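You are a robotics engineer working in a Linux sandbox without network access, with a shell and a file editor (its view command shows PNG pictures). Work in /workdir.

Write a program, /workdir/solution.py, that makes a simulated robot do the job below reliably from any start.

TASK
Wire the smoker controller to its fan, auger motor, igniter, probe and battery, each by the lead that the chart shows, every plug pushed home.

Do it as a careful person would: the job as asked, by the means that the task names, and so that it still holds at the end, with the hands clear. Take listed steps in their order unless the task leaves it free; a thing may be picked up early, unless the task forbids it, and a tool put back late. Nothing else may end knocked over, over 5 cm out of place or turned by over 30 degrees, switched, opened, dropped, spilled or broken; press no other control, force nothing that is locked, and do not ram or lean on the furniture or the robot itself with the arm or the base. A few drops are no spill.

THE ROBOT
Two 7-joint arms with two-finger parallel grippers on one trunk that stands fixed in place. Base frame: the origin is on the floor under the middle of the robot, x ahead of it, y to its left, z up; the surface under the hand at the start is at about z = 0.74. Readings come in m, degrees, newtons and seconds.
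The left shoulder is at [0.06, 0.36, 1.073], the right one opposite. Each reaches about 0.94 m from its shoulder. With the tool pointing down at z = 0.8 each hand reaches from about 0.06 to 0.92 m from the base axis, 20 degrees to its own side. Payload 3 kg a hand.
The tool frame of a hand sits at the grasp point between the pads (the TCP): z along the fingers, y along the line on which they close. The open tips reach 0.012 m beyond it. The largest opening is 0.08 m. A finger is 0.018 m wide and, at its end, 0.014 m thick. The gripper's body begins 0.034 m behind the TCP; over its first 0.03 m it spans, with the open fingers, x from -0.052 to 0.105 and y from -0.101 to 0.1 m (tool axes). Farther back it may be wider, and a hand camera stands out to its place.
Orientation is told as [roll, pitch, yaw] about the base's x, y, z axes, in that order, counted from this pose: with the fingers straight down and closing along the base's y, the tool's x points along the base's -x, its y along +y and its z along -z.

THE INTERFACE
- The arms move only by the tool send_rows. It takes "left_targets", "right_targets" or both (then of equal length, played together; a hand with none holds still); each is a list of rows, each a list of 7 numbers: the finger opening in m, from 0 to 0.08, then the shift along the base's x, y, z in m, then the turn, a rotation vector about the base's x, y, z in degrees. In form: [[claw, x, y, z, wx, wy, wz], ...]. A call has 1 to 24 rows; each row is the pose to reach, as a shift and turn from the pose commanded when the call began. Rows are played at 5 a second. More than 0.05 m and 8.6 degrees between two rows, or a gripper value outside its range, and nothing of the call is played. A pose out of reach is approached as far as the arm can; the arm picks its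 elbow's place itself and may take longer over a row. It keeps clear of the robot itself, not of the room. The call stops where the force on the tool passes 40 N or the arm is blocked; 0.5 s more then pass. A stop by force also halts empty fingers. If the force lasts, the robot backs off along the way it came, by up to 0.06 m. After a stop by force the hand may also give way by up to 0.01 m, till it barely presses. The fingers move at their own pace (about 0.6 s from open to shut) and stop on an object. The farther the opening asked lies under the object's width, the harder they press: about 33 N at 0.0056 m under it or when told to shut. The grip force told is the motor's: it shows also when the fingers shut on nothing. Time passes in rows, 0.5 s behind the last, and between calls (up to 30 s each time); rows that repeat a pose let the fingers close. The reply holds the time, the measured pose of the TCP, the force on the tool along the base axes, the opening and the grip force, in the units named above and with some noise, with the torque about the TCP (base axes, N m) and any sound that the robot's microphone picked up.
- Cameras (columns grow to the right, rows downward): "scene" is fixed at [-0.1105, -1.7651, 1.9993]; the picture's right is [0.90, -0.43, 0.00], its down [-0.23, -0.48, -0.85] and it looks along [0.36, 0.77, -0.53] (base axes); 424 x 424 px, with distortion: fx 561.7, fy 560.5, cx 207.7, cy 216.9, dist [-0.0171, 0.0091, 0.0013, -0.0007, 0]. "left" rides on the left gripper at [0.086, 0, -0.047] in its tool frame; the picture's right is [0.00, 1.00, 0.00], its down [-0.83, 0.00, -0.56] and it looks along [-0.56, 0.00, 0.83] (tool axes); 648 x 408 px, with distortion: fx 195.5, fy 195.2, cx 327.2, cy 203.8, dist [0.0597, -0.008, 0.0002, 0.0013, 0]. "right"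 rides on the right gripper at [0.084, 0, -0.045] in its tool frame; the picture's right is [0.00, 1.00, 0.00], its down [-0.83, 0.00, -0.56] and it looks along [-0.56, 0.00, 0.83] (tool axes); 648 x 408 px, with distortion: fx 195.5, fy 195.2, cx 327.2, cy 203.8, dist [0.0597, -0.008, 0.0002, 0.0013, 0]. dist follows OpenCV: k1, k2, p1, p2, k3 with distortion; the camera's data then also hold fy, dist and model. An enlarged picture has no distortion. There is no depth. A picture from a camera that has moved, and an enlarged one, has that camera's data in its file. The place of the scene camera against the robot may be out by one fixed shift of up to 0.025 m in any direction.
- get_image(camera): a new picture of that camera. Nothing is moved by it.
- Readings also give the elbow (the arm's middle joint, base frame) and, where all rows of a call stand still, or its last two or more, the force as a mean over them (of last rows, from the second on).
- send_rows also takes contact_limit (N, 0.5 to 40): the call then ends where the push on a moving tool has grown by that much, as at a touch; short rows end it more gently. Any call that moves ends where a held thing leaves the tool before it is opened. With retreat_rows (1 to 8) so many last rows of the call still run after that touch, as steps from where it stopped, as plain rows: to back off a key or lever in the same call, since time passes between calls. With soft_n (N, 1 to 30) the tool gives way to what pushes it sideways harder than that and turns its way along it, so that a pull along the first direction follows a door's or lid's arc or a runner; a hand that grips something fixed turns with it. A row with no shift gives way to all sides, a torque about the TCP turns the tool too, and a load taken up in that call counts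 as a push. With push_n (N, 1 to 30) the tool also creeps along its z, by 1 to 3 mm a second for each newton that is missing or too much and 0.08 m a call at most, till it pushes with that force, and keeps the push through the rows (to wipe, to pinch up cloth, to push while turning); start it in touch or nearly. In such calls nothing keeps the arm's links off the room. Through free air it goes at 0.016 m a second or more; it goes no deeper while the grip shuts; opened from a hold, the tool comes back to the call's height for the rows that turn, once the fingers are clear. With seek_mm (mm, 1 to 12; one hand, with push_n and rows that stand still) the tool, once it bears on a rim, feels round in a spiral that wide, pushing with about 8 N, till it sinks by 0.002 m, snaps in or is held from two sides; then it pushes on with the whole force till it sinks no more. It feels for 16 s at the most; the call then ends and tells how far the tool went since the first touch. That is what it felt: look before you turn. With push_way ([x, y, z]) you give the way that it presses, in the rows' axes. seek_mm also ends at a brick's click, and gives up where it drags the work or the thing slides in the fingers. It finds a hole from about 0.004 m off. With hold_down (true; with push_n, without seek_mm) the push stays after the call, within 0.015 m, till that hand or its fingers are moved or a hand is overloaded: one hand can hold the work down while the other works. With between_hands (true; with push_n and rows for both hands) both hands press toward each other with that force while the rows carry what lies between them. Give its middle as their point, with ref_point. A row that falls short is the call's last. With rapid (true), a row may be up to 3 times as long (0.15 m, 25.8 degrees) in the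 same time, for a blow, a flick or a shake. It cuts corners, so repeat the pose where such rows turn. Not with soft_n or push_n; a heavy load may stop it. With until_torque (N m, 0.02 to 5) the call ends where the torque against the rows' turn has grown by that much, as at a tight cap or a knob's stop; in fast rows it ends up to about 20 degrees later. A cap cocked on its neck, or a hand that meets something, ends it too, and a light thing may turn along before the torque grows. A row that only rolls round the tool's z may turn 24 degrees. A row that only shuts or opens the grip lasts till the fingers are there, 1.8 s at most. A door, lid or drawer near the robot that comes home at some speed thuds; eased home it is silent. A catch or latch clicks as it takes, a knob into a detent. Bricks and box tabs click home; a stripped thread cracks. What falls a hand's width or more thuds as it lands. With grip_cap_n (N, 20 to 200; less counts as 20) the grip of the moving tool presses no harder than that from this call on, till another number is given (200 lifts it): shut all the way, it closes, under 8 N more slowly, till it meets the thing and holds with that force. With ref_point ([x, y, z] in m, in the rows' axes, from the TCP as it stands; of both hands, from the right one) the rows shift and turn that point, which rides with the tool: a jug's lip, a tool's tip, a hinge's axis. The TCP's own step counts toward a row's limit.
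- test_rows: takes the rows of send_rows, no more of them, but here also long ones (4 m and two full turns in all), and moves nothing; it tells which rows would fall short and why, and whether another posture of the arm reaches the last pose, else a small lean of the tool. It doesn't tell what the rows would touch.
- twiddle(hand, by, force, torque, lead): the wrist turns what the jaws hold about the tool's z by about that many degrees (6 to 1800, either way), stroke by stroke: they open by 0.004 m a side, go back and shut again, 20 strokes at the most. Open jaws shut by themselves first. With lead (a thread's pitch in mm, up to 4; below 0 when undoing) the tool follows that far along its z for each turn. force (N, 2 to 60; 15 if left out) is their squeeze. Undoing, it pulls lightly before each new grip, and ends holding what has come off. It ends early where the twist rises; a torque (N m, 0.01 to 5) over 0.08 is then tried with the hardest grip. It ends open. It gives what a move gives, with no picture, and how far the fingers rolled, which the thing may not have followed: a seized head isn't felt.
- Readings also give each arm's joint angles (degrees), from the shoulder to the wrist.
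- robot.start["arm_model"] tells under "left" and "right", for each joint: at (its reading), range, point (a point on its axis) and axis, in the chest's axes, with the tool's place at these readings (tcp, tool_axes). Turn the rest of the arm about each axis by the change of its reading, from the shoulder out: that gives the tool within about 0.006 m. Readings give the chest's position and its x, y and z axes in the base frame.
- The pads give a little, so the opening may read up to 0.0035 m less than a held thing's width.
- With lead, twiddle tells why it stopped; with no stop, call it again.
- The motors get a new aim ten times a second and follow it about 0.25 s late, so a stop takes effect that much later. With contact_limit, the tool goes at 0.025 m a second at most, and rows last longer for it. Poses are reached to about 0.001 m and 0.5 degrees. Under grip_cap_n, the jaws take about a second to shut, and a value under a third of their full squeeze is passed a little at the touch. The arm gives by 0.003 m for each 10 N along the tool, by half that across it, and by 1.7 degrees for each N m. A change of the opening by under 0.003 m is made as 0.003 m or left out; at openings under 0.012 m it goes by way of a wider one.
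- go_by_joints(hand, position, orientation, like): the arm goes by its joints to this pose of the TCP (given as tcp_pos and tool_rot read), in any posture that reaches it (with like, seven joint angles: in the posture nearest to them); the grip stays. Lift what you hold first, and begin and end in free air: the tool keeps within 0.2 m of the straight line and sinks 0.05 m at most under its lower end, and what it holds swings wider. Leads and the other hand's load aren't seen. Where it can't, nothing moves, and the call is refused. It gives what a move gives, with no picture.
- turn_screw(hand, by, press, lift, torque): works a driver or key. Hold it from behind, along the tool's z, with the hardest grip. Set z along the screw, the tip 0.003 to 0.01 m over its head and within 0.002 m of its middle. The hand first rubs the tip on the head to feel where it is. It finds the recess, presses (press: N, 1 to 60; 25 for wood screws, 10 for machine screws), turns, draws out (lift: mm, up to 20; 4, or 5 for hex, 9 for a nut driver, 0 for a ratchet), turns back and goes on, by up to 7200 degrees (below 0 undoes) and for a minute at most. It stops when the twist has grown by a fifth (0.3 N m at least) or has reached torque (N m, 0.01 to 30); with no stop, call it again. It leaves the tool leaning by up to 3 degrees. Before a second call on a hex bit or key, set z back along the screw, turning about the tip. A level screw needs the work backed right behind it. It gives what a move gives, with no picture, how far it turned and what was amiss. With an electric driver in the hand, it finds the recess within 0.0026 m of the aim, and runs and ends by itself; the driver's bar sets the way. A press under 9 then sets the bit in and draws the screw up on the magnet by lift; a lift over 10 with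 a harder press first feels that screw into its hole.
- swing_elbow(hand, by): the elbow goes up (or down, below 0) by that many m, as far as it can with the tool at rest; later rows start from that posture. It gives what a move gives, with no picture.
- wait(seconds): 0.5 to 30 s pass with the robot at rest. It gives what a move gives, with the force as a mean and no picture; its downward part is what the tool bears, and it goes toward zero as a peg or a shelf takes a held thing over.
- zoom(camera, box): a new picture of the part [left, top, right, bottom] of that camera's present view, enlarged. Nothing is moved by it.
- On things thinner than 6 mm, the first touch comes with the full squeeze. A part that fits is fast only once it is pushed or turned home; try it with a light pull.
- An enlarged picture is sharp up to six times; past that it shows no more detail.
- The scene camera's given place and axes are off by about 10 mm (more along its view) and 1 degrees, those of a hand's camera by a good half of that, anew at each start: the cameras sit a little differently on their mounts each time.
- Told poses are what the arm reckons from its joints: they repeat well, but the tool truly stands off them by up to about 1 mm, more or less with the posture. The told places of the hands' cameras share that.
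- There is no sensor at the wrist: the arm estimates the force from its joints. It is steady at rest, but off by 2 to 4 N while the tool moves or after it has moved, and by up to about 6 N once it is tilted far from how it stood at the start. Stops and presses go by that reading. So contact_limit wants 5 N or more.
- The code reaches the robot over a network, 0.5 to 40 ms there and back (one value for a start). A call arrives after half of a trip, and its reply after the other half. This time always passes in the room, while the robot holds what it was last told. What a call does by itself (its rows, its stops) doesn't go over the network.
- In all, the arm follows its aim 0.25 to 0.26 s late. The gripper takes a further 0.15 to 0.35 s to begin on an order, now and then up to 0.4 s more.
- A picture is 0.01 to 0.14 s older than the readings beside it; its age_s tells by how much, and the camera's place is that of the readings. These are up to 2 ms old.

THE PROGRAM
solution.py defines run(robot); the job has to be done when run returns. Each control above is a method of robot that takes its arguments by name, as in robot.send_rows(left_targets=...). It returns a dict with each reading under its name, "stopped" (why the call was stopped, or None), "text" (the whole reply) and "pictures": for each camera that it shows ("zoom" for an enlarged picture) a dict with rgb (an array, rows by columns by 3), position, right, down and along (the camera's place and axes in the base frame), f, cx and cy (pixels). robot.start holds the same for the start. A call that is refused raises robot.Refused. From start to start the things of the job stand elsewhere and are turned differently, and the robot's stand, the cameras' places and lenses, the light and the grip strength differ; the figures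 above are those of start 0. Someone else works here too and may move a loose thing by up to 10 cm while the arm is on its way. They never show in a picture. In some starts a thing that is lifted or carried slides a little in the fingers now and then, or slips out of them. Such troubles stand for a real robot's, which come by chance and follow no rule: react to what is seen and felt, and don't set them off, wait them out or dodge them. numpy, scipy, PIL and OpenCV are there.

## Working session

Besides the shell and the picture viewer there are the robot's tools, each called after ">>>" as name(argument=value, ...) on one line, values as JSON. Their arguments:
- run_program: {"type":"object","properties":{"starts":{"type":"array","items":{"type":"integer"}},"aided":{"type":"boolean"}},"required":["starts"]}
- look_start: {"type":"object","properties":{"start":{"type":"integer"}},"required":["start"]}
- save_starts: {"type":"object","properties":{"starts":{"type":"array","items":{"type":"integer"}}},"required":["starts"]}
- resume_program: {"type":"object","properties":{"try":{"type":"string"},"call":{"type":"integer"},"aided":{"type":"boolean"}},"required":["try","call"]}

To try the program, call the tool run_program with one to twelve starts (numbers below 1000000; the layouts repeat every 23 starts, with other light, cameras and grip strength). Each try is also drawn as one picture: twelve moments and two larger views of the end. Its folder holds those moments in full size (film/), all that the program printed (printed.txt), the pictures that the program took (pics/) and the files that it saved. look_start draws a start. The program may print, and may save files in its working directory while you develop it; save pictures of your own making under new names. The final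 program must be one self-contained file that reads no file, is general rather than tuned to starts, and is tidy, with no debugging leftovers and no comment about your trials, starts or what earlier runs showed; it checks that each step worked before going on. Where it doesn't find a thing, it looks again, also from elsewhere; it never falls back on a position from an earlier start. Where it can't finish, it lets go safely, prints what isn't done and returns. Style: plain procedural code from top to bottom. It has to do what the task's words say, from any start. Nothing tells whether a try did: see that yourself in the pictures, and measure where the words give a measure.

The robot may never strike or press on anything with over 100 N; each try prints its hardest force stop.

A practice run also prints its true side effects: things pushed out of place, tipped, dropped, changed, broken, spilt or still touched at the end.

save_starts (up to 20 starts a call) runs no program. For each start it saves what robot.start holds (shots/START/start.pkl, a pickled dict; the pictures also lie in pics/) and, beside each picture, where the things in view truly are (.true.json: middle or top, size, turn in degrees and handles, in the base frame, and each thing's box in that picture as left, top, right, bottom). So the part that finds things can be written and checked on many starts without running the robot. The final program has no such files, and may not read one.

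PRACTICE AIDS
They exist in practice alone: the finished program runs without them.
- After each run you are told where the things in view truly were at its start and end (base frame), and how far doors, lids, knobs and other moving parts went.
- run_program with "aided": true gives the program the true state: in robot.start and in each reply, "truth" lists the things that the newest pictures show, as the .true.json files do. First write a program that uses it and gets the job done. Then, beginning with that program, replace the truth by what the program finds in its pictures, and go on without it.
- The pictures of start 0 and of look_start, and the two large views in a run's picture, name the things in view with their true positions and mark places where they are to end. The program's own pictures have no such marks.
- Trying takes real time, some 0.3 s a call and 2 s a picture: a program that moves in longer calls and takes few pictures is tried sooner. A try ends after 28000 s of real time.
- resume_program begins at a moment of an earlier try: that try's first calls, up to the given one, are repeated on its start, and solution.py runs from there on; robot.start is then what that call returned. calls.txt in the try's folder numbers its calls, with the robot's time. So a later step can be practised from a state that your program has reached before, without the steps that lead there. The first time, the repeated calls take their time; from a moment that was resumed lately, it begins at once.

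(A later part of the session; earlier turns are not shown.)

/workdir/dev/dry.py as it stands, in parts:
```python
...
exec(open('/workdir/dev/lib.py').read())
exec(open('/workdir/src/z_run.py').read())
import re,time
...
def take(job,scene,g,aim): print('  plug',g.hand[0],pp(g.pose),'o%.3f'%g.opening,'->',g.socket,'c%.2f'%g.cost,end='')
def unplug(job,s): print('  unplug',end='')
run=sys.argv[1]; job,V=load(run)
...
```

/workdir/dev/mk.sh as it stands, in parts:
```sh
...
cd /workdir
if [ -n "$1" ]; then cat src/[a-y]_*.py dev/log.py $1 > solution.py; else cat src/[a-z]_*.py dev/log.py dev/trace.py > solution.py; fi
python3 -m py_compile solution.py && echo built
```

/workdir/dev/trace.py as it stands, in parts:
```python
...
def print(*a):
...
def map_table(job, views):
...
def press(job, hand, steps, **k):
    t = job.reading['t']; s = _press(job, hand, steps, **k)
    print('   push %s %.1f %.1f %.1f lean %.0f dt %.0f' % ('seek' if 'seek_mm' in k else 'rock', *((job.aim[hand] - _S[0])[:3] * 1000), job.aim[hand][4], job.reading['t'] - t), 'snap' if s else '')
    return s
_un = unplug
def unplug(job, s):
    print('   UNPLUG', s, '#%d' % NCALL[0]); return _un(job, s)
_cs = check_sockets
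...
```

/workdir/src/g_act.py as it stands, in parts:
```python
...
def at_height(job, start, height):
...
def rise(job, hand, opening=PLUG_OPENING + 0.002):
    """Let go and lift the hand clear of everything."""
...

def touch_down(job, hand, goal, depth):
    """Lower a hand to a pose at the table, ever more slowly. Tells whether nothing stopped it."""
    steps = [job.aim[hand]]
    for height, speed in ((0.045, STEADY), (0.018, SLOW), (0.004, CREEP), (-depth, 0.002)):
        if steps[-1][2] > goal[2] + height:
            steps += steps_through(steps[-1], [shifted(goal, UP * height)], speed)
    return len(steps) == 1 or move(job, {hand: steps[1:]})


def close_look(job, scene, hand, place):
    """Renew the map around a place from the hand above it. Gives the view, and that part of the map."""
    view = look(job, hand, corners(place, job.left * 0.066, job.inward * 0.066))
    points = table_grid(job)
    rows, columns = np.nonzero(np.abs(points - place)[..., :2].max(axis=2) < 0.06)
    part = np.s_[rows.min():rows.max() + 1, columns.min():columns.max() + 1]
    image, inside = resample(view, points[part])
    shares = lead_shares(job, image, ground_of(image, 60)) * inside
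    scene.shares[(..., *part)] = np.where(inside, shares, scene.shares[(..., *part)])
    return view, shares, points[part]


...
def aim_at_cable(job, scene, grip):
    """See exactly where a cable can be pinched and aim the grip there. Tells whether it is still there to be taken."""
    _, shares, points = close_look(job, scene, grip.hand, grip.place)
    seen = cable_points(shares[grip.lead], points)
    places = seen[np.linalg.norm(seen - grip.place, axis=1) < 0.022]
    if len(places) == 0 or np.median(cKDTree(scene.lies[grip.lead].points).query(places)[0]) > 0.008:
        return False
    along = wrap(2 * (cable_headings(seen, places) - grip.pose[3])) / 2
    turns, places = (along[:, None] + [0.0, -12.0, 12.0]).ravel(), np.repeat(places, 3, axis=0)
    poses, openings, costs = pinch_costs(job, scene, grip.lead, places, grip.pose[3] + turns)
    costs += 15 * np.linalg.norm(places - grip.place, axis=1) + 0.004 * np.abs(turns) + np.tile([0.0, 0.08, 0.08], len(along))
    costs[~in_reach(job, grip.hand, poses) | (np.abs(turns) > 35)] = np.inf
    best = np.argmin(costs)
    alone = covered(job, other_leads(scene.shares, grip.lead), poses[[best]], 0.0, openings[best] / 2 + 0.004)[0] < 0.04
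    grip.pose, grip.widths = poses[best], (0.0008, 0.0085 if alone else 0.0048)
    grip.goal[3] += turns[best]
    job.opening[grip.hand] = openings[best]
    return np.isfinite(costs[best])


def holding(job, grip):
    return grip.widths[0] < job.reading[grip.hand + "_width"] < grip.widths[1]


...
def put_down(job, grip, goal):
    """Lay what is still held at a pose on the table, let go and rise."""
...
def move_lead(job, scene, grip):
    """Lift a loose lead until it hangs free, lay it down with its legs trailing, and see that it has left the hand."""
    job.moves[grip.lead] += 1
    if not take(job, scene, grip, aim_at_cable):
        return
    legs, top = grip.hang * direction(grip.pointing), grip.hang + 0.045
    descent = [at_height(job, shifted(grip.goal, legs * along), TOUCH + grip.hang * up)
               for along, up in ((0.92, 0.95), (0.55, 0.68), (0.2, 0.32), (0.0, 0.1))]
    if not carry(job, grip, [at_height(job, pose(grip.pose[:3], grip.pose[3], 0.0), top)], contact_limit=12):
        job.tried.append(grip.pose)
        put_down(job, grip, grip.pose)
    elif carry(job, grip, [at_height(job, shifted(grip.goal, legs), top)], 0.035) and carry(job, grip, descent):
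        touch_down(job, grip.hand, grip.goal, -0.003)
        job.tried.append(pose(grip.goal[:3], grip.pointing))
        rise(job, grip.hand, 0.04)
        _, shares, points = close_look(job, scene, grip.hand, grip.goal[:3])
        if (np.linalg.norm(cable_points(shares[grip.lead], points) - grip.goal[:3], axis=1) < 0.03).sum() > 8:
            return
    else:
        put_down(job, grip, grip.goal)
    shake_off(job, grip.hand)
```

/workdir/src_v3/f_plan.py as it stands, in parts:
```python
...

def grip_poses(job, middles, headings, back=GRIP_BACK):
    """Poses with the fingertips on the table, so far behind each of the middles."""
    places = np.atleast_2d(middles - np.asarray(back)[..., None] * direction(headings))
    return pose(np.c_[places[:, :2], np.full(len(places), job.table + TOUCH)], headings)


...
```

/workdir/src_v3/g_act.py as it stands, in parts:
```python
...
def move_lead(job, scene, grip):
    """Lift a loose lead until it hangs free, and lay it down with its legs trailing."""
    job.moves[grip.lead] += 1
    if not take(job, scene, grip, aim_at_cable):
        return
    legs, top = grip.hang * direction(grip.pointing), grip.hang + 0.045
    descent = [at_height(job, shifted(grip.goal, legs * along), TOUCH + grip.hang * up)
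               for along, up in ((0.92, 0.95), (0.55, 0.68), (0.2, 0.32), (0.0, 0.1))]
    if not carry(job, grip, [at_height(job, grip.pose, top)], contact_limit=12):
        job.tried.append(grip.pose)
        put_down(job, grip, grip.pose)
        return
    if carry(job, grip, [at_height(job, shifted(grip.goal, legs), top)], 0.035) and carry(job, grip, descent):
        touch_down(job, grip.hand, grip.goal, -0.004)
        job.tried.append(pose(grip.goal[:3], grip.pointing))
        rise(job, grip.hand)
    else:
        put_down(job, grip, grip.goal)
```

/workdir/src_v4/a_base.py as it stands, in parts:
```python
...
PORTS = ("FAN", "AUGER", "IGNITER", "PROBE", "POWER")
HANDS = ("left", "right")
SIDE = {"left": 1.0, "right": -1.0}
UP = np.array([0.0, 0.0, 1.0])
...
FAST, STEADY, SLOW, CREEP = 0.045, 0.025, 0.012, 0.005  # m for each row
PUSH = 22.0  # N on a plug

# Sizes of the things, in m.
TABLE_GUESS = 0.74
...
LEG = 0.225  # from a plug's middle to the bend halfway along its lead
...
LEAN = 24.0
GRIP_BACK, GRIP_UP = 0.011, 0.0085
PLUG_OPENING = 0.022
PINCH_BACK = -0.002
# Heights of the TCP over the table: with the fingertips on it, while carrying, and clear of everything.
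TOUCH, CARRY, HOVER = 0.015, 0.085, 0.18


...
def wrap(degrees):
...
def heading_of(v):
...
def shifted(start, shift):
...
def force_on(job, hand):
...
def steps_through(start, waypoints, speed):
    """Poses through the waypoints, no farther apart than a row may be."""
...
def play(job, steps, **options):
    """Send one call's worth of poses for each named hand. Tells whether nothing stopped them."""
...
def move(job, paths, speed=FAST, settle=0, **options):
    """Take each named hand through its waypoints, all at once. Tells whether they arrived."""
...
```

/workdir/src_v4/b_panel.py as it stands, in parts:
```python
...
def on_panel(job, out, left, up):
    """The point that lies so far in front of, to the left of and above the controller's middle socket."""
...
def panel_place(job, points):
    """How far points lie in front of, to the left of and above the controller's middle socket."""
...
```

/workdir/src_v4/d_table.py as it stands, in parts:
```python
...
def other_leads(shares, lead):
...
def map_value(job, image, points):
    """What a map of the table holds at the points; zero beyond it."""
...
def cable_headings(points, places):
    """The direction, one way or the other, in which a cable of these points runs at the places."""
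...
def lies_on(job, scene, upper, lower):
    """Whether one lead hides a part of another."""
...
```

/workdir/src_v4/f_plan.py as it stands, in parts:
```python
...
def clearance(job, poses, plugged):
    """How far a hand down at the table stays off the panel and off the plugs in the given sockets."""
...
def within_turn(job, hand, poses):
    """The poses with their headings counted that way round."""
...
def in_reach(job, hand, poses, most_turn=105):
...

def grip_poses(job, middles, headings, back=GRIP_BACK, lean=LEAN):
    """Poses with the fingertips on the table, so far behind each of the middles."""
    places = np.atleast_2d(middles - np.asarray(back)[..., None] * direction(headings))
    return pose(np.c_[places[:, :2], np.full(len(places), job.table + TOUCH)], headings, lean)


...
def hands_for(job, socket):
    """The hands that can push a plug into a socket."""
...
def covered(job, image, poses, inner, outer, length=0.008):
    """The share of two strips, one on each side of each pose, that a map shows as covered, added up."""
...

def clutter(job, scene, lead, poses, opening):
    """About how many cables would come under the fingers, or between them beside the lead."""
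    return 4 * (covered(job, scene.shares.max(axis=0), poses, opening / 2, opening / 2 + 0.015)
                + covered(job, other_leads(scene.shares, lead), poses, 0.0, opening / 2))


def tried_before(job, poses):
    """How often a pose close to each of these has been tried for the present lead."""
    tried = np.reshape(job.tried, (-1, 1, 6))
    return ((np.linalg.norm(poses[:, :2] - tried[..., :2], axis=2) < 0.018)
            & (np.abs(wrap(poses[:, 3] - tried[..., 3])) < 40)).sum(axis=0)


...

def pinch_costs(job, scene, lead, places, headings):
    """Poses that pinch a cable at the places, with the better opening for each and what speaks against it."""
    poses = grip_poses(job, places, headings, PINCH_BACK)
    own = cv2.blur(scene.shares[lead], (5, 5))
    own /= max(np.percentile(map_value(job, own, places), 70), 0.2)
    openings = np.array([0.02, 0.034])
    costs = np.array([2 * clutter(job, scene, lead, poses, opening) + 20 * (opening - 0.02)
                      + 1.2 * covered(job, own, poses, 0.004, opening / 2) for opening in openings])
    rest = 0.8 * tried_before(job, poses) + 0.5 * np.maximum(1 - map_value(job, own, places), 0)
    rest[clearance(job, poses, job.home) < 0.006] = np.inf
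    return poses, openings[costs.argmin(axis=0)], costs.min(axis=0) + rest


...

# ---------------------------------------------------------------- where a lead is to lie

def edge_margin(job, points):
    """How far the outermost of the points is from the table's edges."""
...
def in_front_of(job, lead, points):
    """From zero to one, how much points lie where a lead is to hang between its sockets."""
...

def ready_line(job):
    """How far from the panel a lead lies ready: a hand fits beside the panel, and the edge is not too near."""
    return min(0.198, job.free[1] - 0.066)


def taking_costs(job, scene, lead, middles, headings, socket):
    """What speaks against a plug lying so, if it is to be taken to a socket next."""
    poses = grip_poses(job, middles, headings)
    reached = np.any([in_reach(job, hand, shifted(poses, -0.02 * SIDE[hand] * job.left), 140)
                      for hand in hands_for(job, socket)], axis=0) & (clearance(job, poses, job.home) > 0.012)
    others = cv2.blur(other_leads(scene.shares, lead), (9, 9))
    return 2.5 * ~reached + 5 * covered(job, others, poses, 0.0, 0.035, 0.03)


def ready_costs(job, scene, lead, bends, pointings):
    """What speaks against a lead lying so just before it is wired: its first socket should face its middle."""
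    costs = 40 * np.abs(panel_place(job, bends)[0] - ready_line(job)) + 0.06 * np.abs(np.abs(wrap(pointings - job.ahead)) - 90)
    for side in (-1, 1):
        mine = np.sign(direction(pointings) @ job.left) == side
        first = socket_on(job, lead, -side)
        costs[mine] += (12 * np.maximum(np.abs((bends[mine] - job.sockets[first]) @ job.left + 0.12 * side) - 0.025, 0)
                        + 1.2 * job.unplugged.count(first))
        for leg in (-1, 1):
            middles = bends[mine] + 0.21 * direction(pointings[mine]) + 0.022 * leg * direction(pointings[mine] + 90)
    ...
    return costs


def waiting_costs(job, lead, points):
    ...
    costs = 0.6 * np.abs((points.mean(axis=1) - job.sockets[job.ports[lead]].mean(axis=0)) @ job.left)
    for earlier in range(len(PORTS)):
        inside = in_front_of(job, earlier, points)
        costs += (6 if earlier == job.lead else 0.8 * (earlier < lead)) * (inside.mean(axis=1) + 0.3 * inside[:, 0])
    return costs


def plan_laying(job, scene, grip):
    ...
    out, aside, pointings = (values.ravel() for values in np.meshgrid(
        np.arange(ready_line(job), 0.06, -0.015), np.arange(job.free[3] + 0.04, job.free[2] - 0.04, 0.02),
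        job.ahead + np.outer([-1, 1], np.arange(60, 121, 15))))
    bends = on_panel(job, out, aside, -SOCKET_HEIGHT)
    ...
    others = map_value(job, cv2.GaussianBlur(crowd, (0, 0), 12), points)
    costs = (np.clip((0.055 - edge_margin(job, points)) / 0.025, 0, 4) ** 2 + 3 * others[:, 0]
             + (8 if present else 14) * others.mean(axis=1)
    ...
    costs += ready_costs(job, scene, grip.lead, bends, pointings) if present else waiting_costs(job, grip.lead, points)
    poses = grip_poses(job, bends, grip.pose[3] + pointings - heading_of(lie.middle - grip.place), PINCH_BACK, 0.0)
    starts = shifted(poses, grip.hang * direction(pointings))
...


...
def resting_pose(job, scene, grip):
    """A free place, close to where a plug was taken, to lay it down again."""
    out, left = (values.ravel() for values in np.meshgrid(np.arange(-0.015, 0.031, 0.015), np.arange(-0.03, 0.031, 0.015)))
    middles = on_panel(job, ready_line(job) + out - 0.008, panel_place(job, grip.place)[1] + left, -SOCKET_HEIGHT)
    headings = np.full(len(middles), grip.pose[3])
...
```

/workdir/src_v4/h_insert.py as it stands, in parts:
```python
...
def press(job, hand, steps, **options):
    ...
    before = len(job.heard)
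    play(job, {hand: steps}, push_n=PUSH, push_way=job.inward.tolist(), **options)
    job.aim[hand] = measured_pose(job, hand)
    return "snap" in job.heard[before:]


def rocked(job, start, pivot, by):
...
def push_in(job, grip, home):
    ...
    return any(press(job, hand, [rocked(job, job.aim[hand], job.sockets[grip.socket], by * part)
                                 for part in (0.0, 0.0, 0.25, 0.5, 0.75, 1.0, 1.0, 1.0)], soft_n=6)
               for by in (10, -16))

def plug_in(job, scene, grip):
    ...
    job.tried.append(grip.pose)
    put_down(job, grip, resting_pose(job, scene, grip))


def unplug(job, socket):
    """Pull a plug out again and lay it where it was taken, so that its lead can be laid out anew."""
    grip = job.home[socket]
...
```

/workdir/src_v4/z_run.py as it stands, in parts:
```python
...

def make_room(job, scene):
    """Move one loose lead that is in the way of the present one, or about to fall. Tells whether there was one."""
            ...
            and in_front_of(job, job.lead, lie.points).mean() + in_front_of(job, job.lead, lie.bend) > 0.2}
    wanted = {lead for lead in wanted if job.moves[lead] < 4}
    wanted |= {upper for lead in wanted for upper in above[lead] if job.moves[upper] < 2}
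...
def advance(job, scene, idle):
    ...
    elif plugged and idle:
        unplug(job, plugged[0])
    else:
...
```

View /workdir/tmp/m.png

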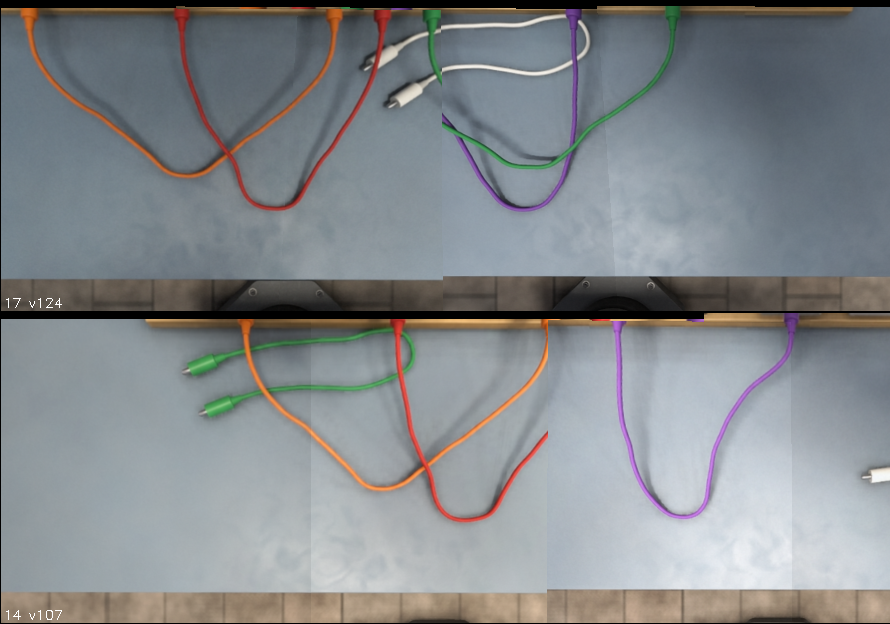

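```bash
cd /workdir; cat > dev/land.py <<'EOF'
# land.py PREFIX : where plugs land relative to the planned line
import sys,re,glob,numpy as np
rows=[]
for f in sorted(glob.glob('/workdir/runs/%s_*/trace.txt'%sys.argv[1])):
    L=open(f).read().splitlines(); cur=None; seen={}
    for l in L:
        if l.startswith(' take') and 'cable' in l:
            w=l.split(); m=re.search(r'\(([\d.]+) ([+-][\d.]+) h(-?\d+)\)',l); cur=[w[2],float(w[5][2:]),float(m.group(3)),w[3][0]]
        elif l.startswith('   place') and cur:
            m=re.search(r'\(([\d.]+) ([+-][\d.]+) h(-?\d+)\) hand (-?\d+)',l); cur+=list(map(float,m.groups()))
        elif '-> None' in l or 'failed' in l: cur=None
        elif l.startswith('SURVEY') and cur:
            P=np.array([list(map(float,m)) for m in re.findall(cur[0][0]+r'\(([\d.]+) ([+-][\d.]+) h(-?\d+)\)',l)])
            k=seen[cur[0]]=seen.get(cur[0],0)+1
            o,a,h,hh=cur[4:8]; hang=0.45-cur[1]
            if k<=3:
              if len(P)==2:
                exp=o-0.21*np.cos(np.radians(h))
                rows.append((f.split('/')[3][4:],cur[0][0],k,cur[1],cur[2],hh,h,(P[:,0].mean()-exp)*1000,np.linalg.norm(P[0,:2]-P[1,:2])*1000,(P[:,0].max()-exp)*1000))
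              else: rows.append((f.split('/')[3][4:],cur[0][0],k,cur[1],cur[2],hh,h,np.nan,np.nan,np.nan))
            cur=None
R=np.array([r[2:] for r in rows])
if len(sys.argv)>2:
    for r in rows: print(r[0],r[1],' '.join('%.2f'%v if abs(v)<1 else '%.0f'%v for v in r[2:]))
for name,m in (('centre',R[:,1]>=0.215),('off',R[:,1]<0.215)):
    x=R[m]; print(name,len(x),'unseen',np.isnan(x[:,5]).sum(),'shift',np.nanpercentile(x[:,5],[0,5,25,50,75,95,100]).round(),'gap',np.nanpercentile(x[:,6],[0,5,25,50,75,95,100]).round(),'outer',np.nanpercentile(x[:,7],[50,75,95,100]).round())
EOF
python3 dev/land.py 016 v | awk '{printf "%s | ", $0} NR%3==0 {print ""}'; echo; python3 dev/land.py 020
```

```text
start0 r 1 0.20 68 58 60 20 30 25 | start0 g 1 0.23 -29 -3 90 3 45 25 | start0 o 1 0.23 -17 1 -90 -1 54 25 | 
start0 p 1 0.23 4 7 -75 3 47 26 | start0 r 2 0.20 -2 36 90 -18 105 -7 | start0 r 3 0.13 -161 27 -90 28 35 37 | 
start0 w 1 0.22 -0.00 -3 90 19 66 52 | start0 g 2 0.22 -18 -16 90 -4 48 20 | start10 r 1 0.23 128 131 60 18 44 38 | 
start10 g 1 0.22 -15 -46 60 18 32 31 | start10 o 1 0.18 -63 98 90 nan nan nan | start10 o 2 0.22 46 31 90 -32 30 -21 | 
start10 o 3 0.20 71 71 90 -17 23 -11 | start10 r 2 0.22 -33 -9 90 23 27 36 | start10 r 3 0.23 1 -6 90 1 35 18 | 
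start10 w 1 0.23 -22 -17 75 19 43 40 | start10 p 1 0.23 -16 6 -90 25 44 47 | start10 g 2 0.23 -36 -12 90 8 51 33 | 
start10 w 2 0.23 -17 -5 90 1 52 27 | start12 r 1 0.23 -34 -10 90 17 60 47 | start12 g 1 0.23 20 21 120 -1.00 41 17 | 
start12 g 2 0.23 26 -19 75 4 52 29 | start12 o 1 0.22 -1 -4 -90 -2 39 18 | start12 r 2 0.23 -10 -12 90 3 70 37 | 
start12 r 3 0.22 -15 -12 90 0.00 78 38 | start12 p 1 0.05 52 -26 -90 -4 362 16 | start13 w 1 0.23 -7 12 120 19 34 36 | 
start13 r 1 0.23 -24 -8 90 15 47 38 | start13 g 1 0.22 -2 22 120 19 38 32 | start13 o 1 0.23 -38 1 -90 -0.50 83 38 | 
start13 o 2 0.23 32 11 -90 -1 74 36 | start13 r 2 0.23 1 -3 90 22 38 41 | start13 p 1 0.23 25 12 -90 25 51 45 | 
start13 p 2 0.18 28 39 -90 11 86 47 | start13 p 3 0.23 40 45 -90 -0.50 58 16 | start13 g 2 0.22 9 -24 90 nan nan nan | 
start13 g 3 0.22 20 -0.00 90 5 38 23 | start13 w 2 0.22 10 -33 90 26 48 47 | start15 w 1 0.23 8 -3 90 20 42 41 | 
start15 r 1 0.23 -20 -17 90 7 41 27 | start15 g 1 0.23 -46 -14 90 12 44 34 | start15 o 1 0.23 6 -2 -90 13 48 36 | 
start15 r 2 0.23 -9 -12 90 1 47 24 | start15 p 1 0.23 -18 -38 -90 -25 48 -1 | start15 g 2 0.23 -40 -11 90 4 79 42 | 
start15 w 2 0.23 67 58 90 -10 60 17 | start16 r 1 0.23 2 -7 90 3 59 32 | start16 g 1 0.23 -35 116 -120 -12 50 1 | 
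start16 p 1 0.23 -8 -9 -90 -10 67 23 | start16 w 1 0.23 -16 -12 90 -6 72 29 | start16 o 1 0.18 15 -121 90 -13 43 7 | 
start16 r 2 0.22 -3 -5 90 4 43 25 | start16 p 2 0.23 12 5 -90 -11 53 16 | start16 g 2 0.23 116 -35 90 11 45 30 | 
start16 w 2 0.22 -11 -4 90 -4 43 18 | start17 p 1 0.21 -14 -14 -90 -36 64 -7 | start17 r 1 0.23 -7 -32 60 2 51 24 | 
start17 g 1 0.21 -7 -12 90 29 55 54 | start17 o 1 0.22 -158 19 90 -23 25 -10 | start17 o 2 0.23 -14 -4 90 11 55 38 | 
start17 r 2 0.23 -35 -4 90 14 54 41 | start17 g 2 0.23 17 -24 60 36 77 74 | start17 w 1 0.23 -16 -7 90 -13 66 20 | 
start17 p 2 0.23 82 61 -90 9 27 21 | start17 g 3 0.23 -7 -5 75 10 64 42 | start4 r 1 0.22 39 15 90 5 42 26 | 
start4 g 1 0.22 6 15 120 13 48 34 | start6 w 1 0.23 9 5 90 -8 67 25 | start6 r 1 0.22 0.00 6 75 12 76 49 | 
start6 g 1 0.23 20 31 120 3 43 21 | start6 o 1 0.23 16 6 -90 2 48 26 | start6 r 2 0.23 5 15 90 -4 33 12 | 
start6 p 1 0.23 12 4 -90 9 50 34 | start6 g 2 0.23 21 -22 75 13 48 36 | start6 g 3 0.21 -77 -68 75 9 66 39 | 
start8 r 1 0.23 5 3 90 -3 42 18 | start8 g 1 0.23 -2 15 120 9 37 25 | start8 o 1 0.22 -13 9 -90 10 52 36 | 
start8 w 1 0.23 -1 -10 90 11 55 39 | start8 r 2 0.22 6 7 90 6 37 24 | start8 r 3 0.23 -1 -2 90 14 39 33 | 
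centre 70 unseen 1 shift [-32. -13.  -1.   5.  13.  24.  36.] gap [25. 31. 42. 48. 55. 77. 83.] outer [30. 38. 47. 74.] | off 11 unseen 1 shift [-36. -28. -16.   3.  18.  29.  29.] gap [ 23.  26.  37.  60.  81. 246. 362.] outer [21. 39. 51. 54.] | 
centre 75 unseen 8 shift [-35. -22.  14.  24.  32.  39.  45.] gap [19. 22. 32. 44. 54. 71. 83.] outer [45. 52. 63. 75.]
off 13 unseen 2 shift [-20. -19. -12.  24.  40.  50.  53.] gap [ 30.  30.  35.  56.  73. 235. 382.] outer [46. 56. 63. 65.]
```

```bash
cd /workdir; cat runs/016_*/trace.txt runs/020_*/trace.txt | grep -c "push seek.*snap"; for f in runs/016_*/trace.txt runs/020_*/trace.txt; do awk -v F=$(basename $(dirname $f)) '/take wire/{t=$0} /shut/{s=$0} /plug_in/{p=$3; b=""} /push|!!|move failed/{b=b" |"$0; if ($0 ~ /push/ && $0 !~ /snap/) bad=1} /SURVEY/{if(bad) print F, "sock", p, substr(s,4,22), b; bad=0; b=""}' $f; done | sed 's/  */ /g' | cut -c1-700
```

```text
144
016_start0 sock plug_in shut w=0.0115 z=2.0 F | move failed plug_in {'left': array([ 7., 0., 1., -0., -0., -0.])}
016_start0 sock 6 shut w=0.0113 z=2.3 F | push seek 0.8 0.2 -3.1 lean 19 dt 6 | push rock 2.5 0.1 -4.8 lean 28 dt 2 | push rock 9.4 0.1 -0.6 lean 13 dt 2 snap | move failed rise {'left': array([ 4., 1., 1., 0., 0., -0.])}
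016_start0 sock plug_in shut w=0.0117 z=-0.0 F | move failed plug_in {'right': array([ 5., -1., 1., -0., 0., 0.])} | push seek -6.5 -1.3 -1.6 lean 22 dt 6 
016_start10 sock 7 shut w=0.0118 z=0.5 F | push seek 0.9 -0.2 2.1 lean 22 dt 10 | push rock 3.0 0.1 -2.2 lean 31 dt 2 snap | move failed rise {'left': array([ 7., 2., 3., 0., 1., -0.])}
016_start13 sock plug_in shut w=0.0117 z=-0.1 F | move failed plug_in {'right': array([ 7., -2., 6., -0., 1., 0.])}
016_start13 sock 3 shut w=0.0120 z=-0.7 F | push seek -1.4 -2.6 -0.0 lean 20 dt 15 | push rock -0.1 -2.6 -3.7 lean 30 dt 2 | !! #274 t504 stopped in row 6 (left hand): the force on the tool passed its limit at 40 N (the readings are from after the stop); the commanded pose is now the measured one [] | push rock 2.7 -2.2 0.2 lean 21 dt 2 snap
016_start13 sock plug_in shut w=0.0117 z=0.1 F | move failed plug_in {'right': array([ 7., -2., 4., -0., 1., 0.])}
016_start13 sock 2 shut w=0.0117 z=-0.1 F | push seek 1.1 0.5 3.1 lean 21 dt 12 | push rock 4.5 0.7 -0.2 lean 31 dt 2 snap | move failed rise {'right': array([ 7., -1., -0., -0., 1., -0.])}
016_start15 sock 5 shut w=0.0118 z=-0.4 F | push seek 2.4 -1.3 -1.7 lean 21 dt 13 | push rock 2.7 -1.1 -4.9 lean 30 dt 2 snap | move failed rise {'left': array([ 7., 0., 1., -0., 1., -0.])}
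016_start15 sock 6 shut w=0.0120 z=-0.1 F | push seek 0.1 -0.6 1.2 lean 24 dt 18 | push rock 2.7 -0.5 -2.6 lean 33 dt 2 snap | move failed rise {'left': array([ 8., 1., 2., -0., 1., -0.])}
016_start15 sock 9 shut w=0.0115 z=-0.0 F | push seek 1.9 2.0 0.3 lean 22 dt 18 | push rock 5.3 2.3 -1.3 lean 31 dt 2 snap | move failed rise {'right': array([9., 1., 2., 0., 1., 0.])}
016_start17 sock 8 shut w=0.0115 z=3.2 F | push seek 0.3 0.8 0.5 lean 23 dt 3 | push rock -0.2 0.7 -1.4 lean 32 dt 2 | push rock 6.2 0.7 4.1 lean 16 dt 2 snap | move failed rise {'right': array([ 6., -2., 2., -0., 0., 0.])}
016_start6 sock 0 shut w=0.0118 z=0.1 F | push seek 1.0 -1.1 -0.2 lean 22 dt 12 | push rock 1.7 -0.7 -2.9 lean 31 dt 2 snap | move failed rise {'left': array([ 7., 0., 1., -0., 1., 0.])}
020_start116 sock 2 shut w=0.0117 z=0.9 F | push seek -3.6 0.2 0.0 lean 23 dt 12 | push rock -1.0 0.4 -5.2 lean 32 dt 2 snap | move failed rise {'left': array([ 7., 0., 1., 0., 1., -0.])}
020_start121 sock 0 shut w=0.0115 z=0.2 F | push seek -1.3 -1.6 -0.8 lean 22 dt 11 | push rock 0.6 -1.3 -4.6 lean 32 dt 2 | !! #123 t201 stopped in row 6 (left hand): the force on the tool passed its limit at 44 N (the readings are from after the stop); the commanded pose is now the measured one [] | push rock 2.7 -0.9 -0.4 lean 23 dt 2 | push seek 0.3 -0.2 -0.1 lean 21 dt 11 | push rock 2.0 -0.4 -4.4 lean 30 dt 2 snap | move failed rise {'left': array([ 7., 1., 1., 0., 1., -0.])}
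020_start121 sock 3 shut w=0.0115 z=0.2 F | push seek 0.6 -1.0 -1.3 lean 22 dt 13 | push rock 1.6 -1.0 -3.9 lean 31 dt 2 | push rock 3.9 -0.7 2.2 lean 20 dt 2 snap | move failed rise {'left': array([ 5., 1., -1., -0., 0., -1.])}
020_start123 sock 2 shut w=0.0119 z=0.4 F | push seek 0.8 1.0 1.6 lean 24 dt 10 | push rock 3.3 1.0 -2.4 lean 34 dt 2 snap | move failed rise {'right': array([ 7., -1., 1., -0., 0., 0.])}
020_start124 sock 1 shut w=0.0118 z=1.9 F | !! #153 t247 stopped in row 2 (left hand): the force on the tool passed its limit at 40 N (the readings are from after the stop); the commanded pose is now the measured one [] | push seek 5.3 1.9 -1.3 lean 22 dt 4 | push rock 7.5 1.7 -2.4 lean 32 dt 2 snap | move failed rise {'left': array([ 7., 1., -1., 0., 1., -0.])}
020_start132 sock 3 shut w=0.0118 z=-0.2 F | push seek 0.1 0.1 -2.0 lean 23 dt 18 | push rock 0.4 0.3 -3.9 lean 32 dt 2 | push rock 3.7 -0.1 1.5 lean 20 dt 2 snap | move failed rise {'left': array([ 5., 3., 0., 0., -1., -0.])}
```

```bash
cd /workdir; python3 - <<'EOF'
def sub(f,a,b):
    s=open('src/'+f).read(); assert s.count(a)==1,(f,a,s.count(a)); open('src/'+f,'w').write(s.replace(a,b))
def block(f,a,b,new):
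    s=open('src/'+f).read(); i=s.index(a); j=s.index(b,i+1); open('src/'+f,'w').write(s[:i]+new+s[j:])
sub('a_base.py','''PINCH_BACK = -0.002
''','''PINCH_BACK = -0.002
PINCH_SKEWS = np.array([0.0, -12.0, 12.0, -24.0, 24.0, -36.0, 36.0])
READY = 0.175  # this far from the panel a hand fits beside a plug, and the table's edge is not too near
''')
sub('a_base.py','''PUSH = 22.0  # N on a plug
''','''PUSH = 22.0  # N on a plug
GIVE = 0.0003  # m that an arm yields for each N
''')
sub('f_plan.py','back=GRIP_BACK, lean=LEAN):','back=GRIP_BACK):')
sub('f_plan.py','job.table + TOUCH)], headings, lean)','job.table + TOUCH)], headings)')
block('f_plan.py','def clutter','def tried_before','''def clutter(job, scene, lead, poses, opening):
    """About how many cables would come under the fingers, or between them beside the lead; a plug counts for more."""
    things = scene.shares.max(axis=0)
    things += 2 * cv2.morphologyEx(things, cv2.MORPH_OPEN, cv2.getStructuringElement(cv2.MORPH_ELLIPSE, (9, 9)))
    return 4 * (covered(job, things, poses, opening / 2, opening / 2 + 0.015)
                + covered(job, other_leads(scene.shares, lead), poses, 0.0, opening / 2))


''')
block('f_plan.py','def pinch_costs','# ---------------------------------------------------------------- where a lead is to lie','''def pinches(job, scene, lead, places, tangents):
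    """The ways to pinch a cable at places where it runs along the tangents, with what speaks against each."""
    which = np.repeat(np.arange(len(places)), len(PINCH_SKEWS))
    skews = np.tile(PINCH_SKEWS, len(places))
    poses = grip_poses(job, places[which], tangents[which] + skews, PINCH_BACK)
    own = cv2.blur(scene.shares[lead], (5, 5))
    own /= max(np.percentile(map_value(job, own, places), 70), 0.2)
    openings = np.array([0.02, 0.034])
    costs = np.array([2 * clutter(job, scene, lead, poses, opening) + 20 * (opening - 0.02)
                      + 1.2 * covered(job, own, poses, 0.004, opening / 2) for opening in openings])
    rest = 0.8 * tried_before(job, poses) + 0.5 * np.maximum(1 - map_value(job, own, places[which]), 0) + 0.0007 * skews ** 2
    rest[clearance(job, poses, job.home) < 0.005] = np.inf
    return which, poses, openings[costs.argmin(axis=0)], costs.min(axis=0) + rest


def cable_grips(job, scene, lie, off_bend):
    """For each hand and either way round, the best pinch along a lead's cable, about so far from its bend."""
    usable = np.flatnonzero(lie.from_plug > 0.035)[::2]
    if len(usable) == 0:
        return []
    inwards = job.ahead + wrap(2 * (cable_headings(lie.points, lie.points[usable]) - job.ahead)) / 2
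    grips = []
    for tangents, extra in ((inwards, 0.0), (inwards + 180, 0.2)):
        which, poses, openings, costs = pinches(job, scene, lie.lead, lie.points[usable], tangents)
        costs += 14 * np.abs(lie.off_bend[usable[which]] - off_bend) + extra
        for hand in HANDS:
            possible = np.where(in_reach(job, hand, poses), costs + 0.2 * (SIDE[hand] * poses[:, 1] < 0), np.inf)
            best = np.argmin(possible)
            point = usable[which[best]]
            if np.isfinite(possible[best]):
                grips.append(SimpleNamespace(hand=hand, lead=lie.lead, place=lie.points[point], tangent=tangents[which[best]],
                                             pose=within_turn(job, hand, poses[best]), opening=openings[best],
                                             cost=possible[best], hang=LEG + max(LEG - lie.from_plug[point], 0.0)))
    return grips


''')
block('f_plan.py','def ready_line','def ready_costs','''def taking_costs(job, scene, lead, middles, headings, socket):
    """What speaks against a plug lying so, if it is to be taken to a socket next."""
    poses = grip_poses(job, middles, headings)
    reached = np.any([in_reach(job, hand, shifted(poses, -0.02 * SIDE[hand] * job.left), 140)
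                      for hand in hands_for(job, socket)], axis=0)
    others = cv2.blur(other_leads(scene.shares, lead), (9, 9))
    return (2.5 * ~reached + 5 * covered(job, others, poses, 0.0, 0.035, 0.03)
            + 60 * np.maximum(0.02 - clearance(job, poses, job.home), 0))


''')
sub('f_plan.py','''    costs = 40 * np.abs(panel_place(job, bends)[0] - ready_line(job)) + 0.06 * np.abs(np.abs(wrap(pointings - job.ahead)) - 90)''',
'''    costs = 40 * np.maximum(READY - panel_place(job, bends)[0], 0) + 0.06 * np.abs(np.abs(wrap(pointings - job.ahead)) - 90)''')
sub('f_plan.py','np.arange(ready_line(job), 0.06, -0.015)','np.arange(READY + 0.015, 0.06, -0.015)')
sub('f_plan.py','(np.clip((0.055 - edge_margin(job, points)) / 0.025, 0, 4) ** 2','(np.clip((0.075 - edge_margin(job, points)) / 0.025, 0, 5) ** 2')
sub('f_plan.py','grip.pose[3] + pointings - heading_of(lie.middle - grip.place), PINCH_BACK, 0.0)','grip.tangent + pointings - heading_of(lie.middle - grip.place), PINCH_BACK)')
sub('f_plan.py','''np.arange(-0.015, 0.031, 0.015), np.arange(-0.03, 0.031, 0.015)))
    middles = on_panel(job, ready_line(job) + out - 0.008,''','''np.arange(-0.03, 0.016, 0.015), np.arange(-0.03, 0.031, 0.015)))
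    middles = on_panel(job, READY + out,''')
# ---- act
block('g_act.py','def touch_down','def close_look','''def touch_down(job, hand, goal, depth):
    """Lower a hand to a pose at the table, ever more slowly. Tells whether nothing stopped it on the way."""
    steps = [job.aim[hand]]
    for height, speed in ((0.045, STEADY), (0.02, SLOW)):
        if steps[-1][2] > goal[2] + height:
            steps += steps_through(steps[-1], [shifted(goal, UP * height)], speed)
    if len(steps) > 1 and not move(job, {hand: steps[1:]}):
        return False
    steps = steps_through(job.aim[hand], [shifted(goal, UP * 0.004)], CREEP)
    steps += steps_through(steps[-1], [shifted(goal, -UP * depth)], 0.002)
    return move(job, {hand: steps}, contact_limit=15) or np.linalg.norm((job.aim[hand] - goal)[:3]) < 0.003


''')
block('g_act.py','    along = wrap(2 * (cable','def holding','''    turns = wrap(2 * (cable_headings(seen, places) - grip.tangent)) / 2
    which, poses, openings, costs = pinches(job, scene, grip.lead, places, grip.tangent + turns)
    costs += 15 * np.linalg.norm(places[which] - grip.place, axis=1) + 0.004 * np.abs(turns[which])
    costs[~in_reach(job, grip.hand, poses) | (np.abs(wrap(poses[:, 3] - grip.pose[3])) > 35)] = np.inf
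    best = np.argmin(costs)
    alone = covered(job, other_leads(scene.shares, grip.lead), poses[[best]], 0.0, openings[best] / 2 + 0.004)[0] < 0.04
    grip.pose, grip.widths = within_turn(job, grip.hand, poses[best]), (0.0008, 0.0085 if alone else 0.0044)
    grip.goal[3] += turns[which[best]]
    job.opening[grip.hand] = openings[best]
    return np.isfinite(costs[best])


''')
sub('g_act.py','[at_height(job, pose(grip.pose[:3], grip.pose[3], 0.0), top)]','[at_height(job, grip.pose, top)]')
sub('g_act.py','''        touch_down(job, grip.hand, grip.goal, -0.003)
        job.tried.append(pose(grip.goal[:3], grip.pointing))
        rise(job, grip.hand, 0.04)''','''        move(job, {grip.hand: [shifted(grip.goal, UP * 0.004)]}, CREEP)
        job.tried.append(pose(grip.goal[:3], grip.pointing))
        rise(job, grip.hand, 0.032)''')
sub('g_act.py','''    """Lift a loose lead until it hangs free, lay it down with its legs trailing, and see that it has left the hand."""''',
'''    """Lift a loose lead until it hangs free, lay it down with its legs trailing, and see that it has left the hand.

    The hand keeps its lean throughout: the cable is stiff enough to swing its plugs aside if the pinch tilts.
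    """''')
# ---- insert
sub('h_insert.py','''    play(job, {hand: steps}, push_n=PUSH, push_way=job.inward.tolist(), **options)
''','''    play(job, {hand: steps}, push_n=PUSH, push_way=job.inward.tolist(), **options)
    load = -force_on(job, hand) @ job.inward
    if load > 12:
        play(job, {hand: [shifted(job.aim[hand], -job.inward * GIVE * (load - 4))] * 2})
''')
sub('h_insert.py','for part in (0.0, 0.0, 0.25, 0.5, 0.75, 1.0, 1.0, 1.0)], soft_n=6)','for part in np.clip(np.arange(-2, 10) / 7, 0, 1)], soft_n=6)')
sub('h_insert.py','def unplug(job, socket):\n    """Pull a plug out again and lay it where it was taken,','def unplug(job, scene, socket):\n    """Pull a plug out again and lay it near where it was taken,')
sub('h_insert.py','put_down(job, grip, grip.pose)','put_down(job, grip, resting_pose(job, scene, grip))')
sub('z_run.py','unplug(job, plugged[0])','unplug(job, scene, plugged[0])')
block('z_run.py','def make_room','    wanted = {lead for lead','''def in_the_way(job, lie):
    """Whether the present lead, once plugged in, would hang over a loose one or keep the hand from its bend."""
    return (in_front_of(job, job.lead, lie.points).mean() + in_front_of(job, job.lead, lie.bend) > 0.2
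            or np.linalg.norm(job.sockets[job.ports[job.lead]] - lie.bend, axis=1).min() < 0.15)


def make_room(job, scene):
    """Move one loose lead that is in the way of the present one, or about to fall. Tells whether there was one."""
    present, loose = scene.lies[job.lead], [lie for lie in scene.lies if lie]
    above = {lie.lead: [other.lead for other in loose if other is not lie and lies_on(job, scene, other, lie)] for lie in loose}
    wanted = {lie.lead for lie in loose if lie is not present and edge_margin(job, lie.points) < 0.005}
    if present:
        wanted |= set(above[job.lead]) | {lie.lead for lie in loose if lie is not present and in_the_way(job, lie)}
''')
sub('f_plan.py','''    for earlier in range(len(PORTS)):
        inside = in_front_of(job, earlier, points)
        costs += (6 if earlier == job.lead else 0.8 * (earlier < lead)) * (inside.mean(axis=1) + 0.3 * inside[:, 0])
''','''    for earlier in range(len(PORTS)):
        inside = in_front_of(job, earlier, points)
        near = np.linalg.norm(job.sockets[job.ports[earlier]] - points[:, :1], axis=2).min(axis=1) < 0.16
        costs += (6 if earlier == job.lead else 0.8 * (earlier < lead)) * (inside.mean(axis=1) + 0.3 * (inside[:, 0] + near))
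''')
s=open('dev/trace.py').read().replace("def unplug(job, s):","def unplug(job, scene, s):").replace("_un(job, s)","_un(job, scene, s)")
s=s.replace("'snap' if s else '')","'snap' if s else '', 'F%.0f' % force_on(job, hand)[0])")
open('dev/trace.py','w').write(s)
s=open('dev/dry.py').read().replace("def unplug(job,s)","def unplug(job,scene,s)"); open('dev/dry.py','w').write(s)
EOF
cat > dev/firsts.py <<'EOF'
# firsts.py : best pinch for every lead in the first survey of each logged layout
exec(open('/workdir/dev/lib.py').read())
import re,time
done=set()
for d in sorted(glob.glob('/workdir/runs/0[12][0-9]_start*'),reverse=True):
    n=int(d.split('start')[1])%23
    if n in done or not os.path.exists(d+'/trace.txt'): continue
    S=[l for l in open(d+'/trace.txt') if l.startswith('SURVEY')]
    if not S: continue
    done.add(n); job,V=load(d); v=int(re.search(r' v(\d+)',S[0]).group(1))
    job.home={}; job.lead=0; job.unplugged=[]; job.tried=[]; job.moves=[0]*5
    scene=map_table(job,V[v:v+4]); o='%2d'%n; t=time.time()
    for lie in scene.lies:
        G=cable_grips(job,scene,lie,0.0) if lie else []
        g=min(G,key=lambda g:g.cost,default=None)
        o+=' | none' if g is None else ' | c%.1f s%.2f k%+3.0f o%.3f'%(g.cost,2*LEG-g.hang,wrap(g.pose[3]-g.tangent),panel_place(job,g.place)[0])
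    print(o,'%.1fs'%(time.time()-t))
EOF
dev/mk.sh; python3 dev/firsts.py
```

```text
built
17 | c0.5 s0.22 k +0 o0.150 | c0.2 s0.23 k +0 o0.180 | c0.3 s0.22 k +0 o0.084 | c1.1 s0.21 k+12 o0.040 | c1.2 s0.18 k +0 o0.140 0.7s
12 | c0.3 s0.22 k +0 o0.174 | c0.2 s0.22 k +0 o0.226 | c2.3 s0.18 k-36 o0.056 | c0.1 s0.23 k +0 o0.068 | c3.0 s0.20 k+24 o0.040 1.0s
11 | c0.2 s0.23 k +0 o0.156 | c0.2 s0.23 k +0 o0.066 | c0.2 s0.23 k +0 o0.094 | c0.1 s0.23 k +0 o0.188 | c1.1 s0.21 k+24 o0.040 0.6s
 9 | c0.6 s0.20 k-12 o0.040 | c0.3 s0.22 k -0 o0.112 | c0.2 s0.23 k +0 o0.154 | c0.2 s0.23 k +0 o0.202 | c3.4 s0.04 k+24 o0.074 0.6s
 8 | c0.3 s0.23 k +0 o0.114 | c0.2 s0.23 k +0 o0.128 | c0.2 s0.23 k +0 o0.124 | c0.1 s0.23 k +0 o0.042 | c0.1 s0.23 k +0 o0.038 0.6s
 7 | c0.4 s0.22 k +0 o0.038 | c0.1 s0.23 k -0 o0.160 | c0.8 s0.22 k -0 o0.052 | c0.2 s0.23 k +0 o0.150 | c0.1 s0.23 k +0 o0.158 0.6s
 6 | c0.2 s0.23 k +0 o0.220 | c0.1 s0.22 k +0 o0.258 | c0.2 s0.23 k +0 o0.104 | c0.1 s0.23 k +0 o0.082 | c0.1 s0.23 k +0 o0.108 0.6s
 5 | c0.7 s0.18 k +0 o0.262 | c0.1 s0.23 k -0 o0.142 | c0.2 s0.23 k +0 o0.042 | c0.3 s0.22 k +0 o0.054 | c0.1 s0.23 k +0 o0.078 0.6s
 4 | c0.4 s0.22 k +0 o0.170 | c0.3 s0.23 k +0 o0.084 | c0.2 s0.23 k +0 o0.128 | c0.4 s0.22 k +0 o0.048 | c1.2 s0.21 k+24 o0.038 0.9s
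 3 | c0.4 s0.22 k +0 o0.108 | c0.3 s0.23 k +0 o0.202 | c0.7 s0.20 k-12 o0.082 | c0.1 s0.23 k +0 o0.054 | c0.8 s0.21 k +0 o0.048 0.8s
 2 | c0.3 s0.22 k +0 o0.052 | c0.7 s0.19 k +0 o0.144 | c0.1 s0.23 k +0 o0.172 | c0.2 s0.23 k+12 o0.128 | c0.1 s0.23 k -0 o0.052 0.7s
 1 | c0.1 s0.23 k +0 o0.262 | c0.2 s0.23 k +0 o0.166 | c0.1 s0.23 k +0 o0.056 | c0.1 s0.23 k +0 o0.094 | c0.1 s0.23 k +0 o0.092 0.6s
16 | c0.3 s0.22 k +0 o0.056 | c0.2 s0.23 k +0 o0.110 | c0.2 s0.23 k +0 o0.096 | c0.5 s0.22 k +0 o0.086 | c0.5 s0.22 k+12 o0.132 0.7s
15 | c0.2 s0.23 k +0 o0.126 | c0.1 s0.23 k +0 o0.222 | c0.1 s0.23 k +0 o0.202 | c0.7 s0.23 k+24 o0.214 | c0.1 s0.23 k +0 o0.076 0.6s
13 | c0.4 s0.22 k +0 o0.148 | c0.3 s0.22 k +0 o0.206 | c1.2 s0.16 k +0 o0.174 | c0.5 s0.22 k+12 o0.044 | c0.4 s0.23 k+12 o0.108 0.6s
10 | c0.7 s0.18 k +0 o0.258 | c0.1 s0.23 k +0 o0.258 | c0.2 s0.23 k +0 o0.122 | c0.1 s0.23 k +0 o0.038 | c0.7 s0.19 k +0 o0.136 0.9s
 0 | c0.2 s0.23 k +0 o0.130 | c0.5 s0.20 k +0 o0.262 | c0.2 s0.23 k +0 o0.114 | c0.2 s0.23 k +0 o0.198 | c0.3 s0.22 k+12 o0.038 0.6s
```

```bash
cd /workdir; rm -rf src_v5; cp -r src src_v5
```

```text
(no output)
```

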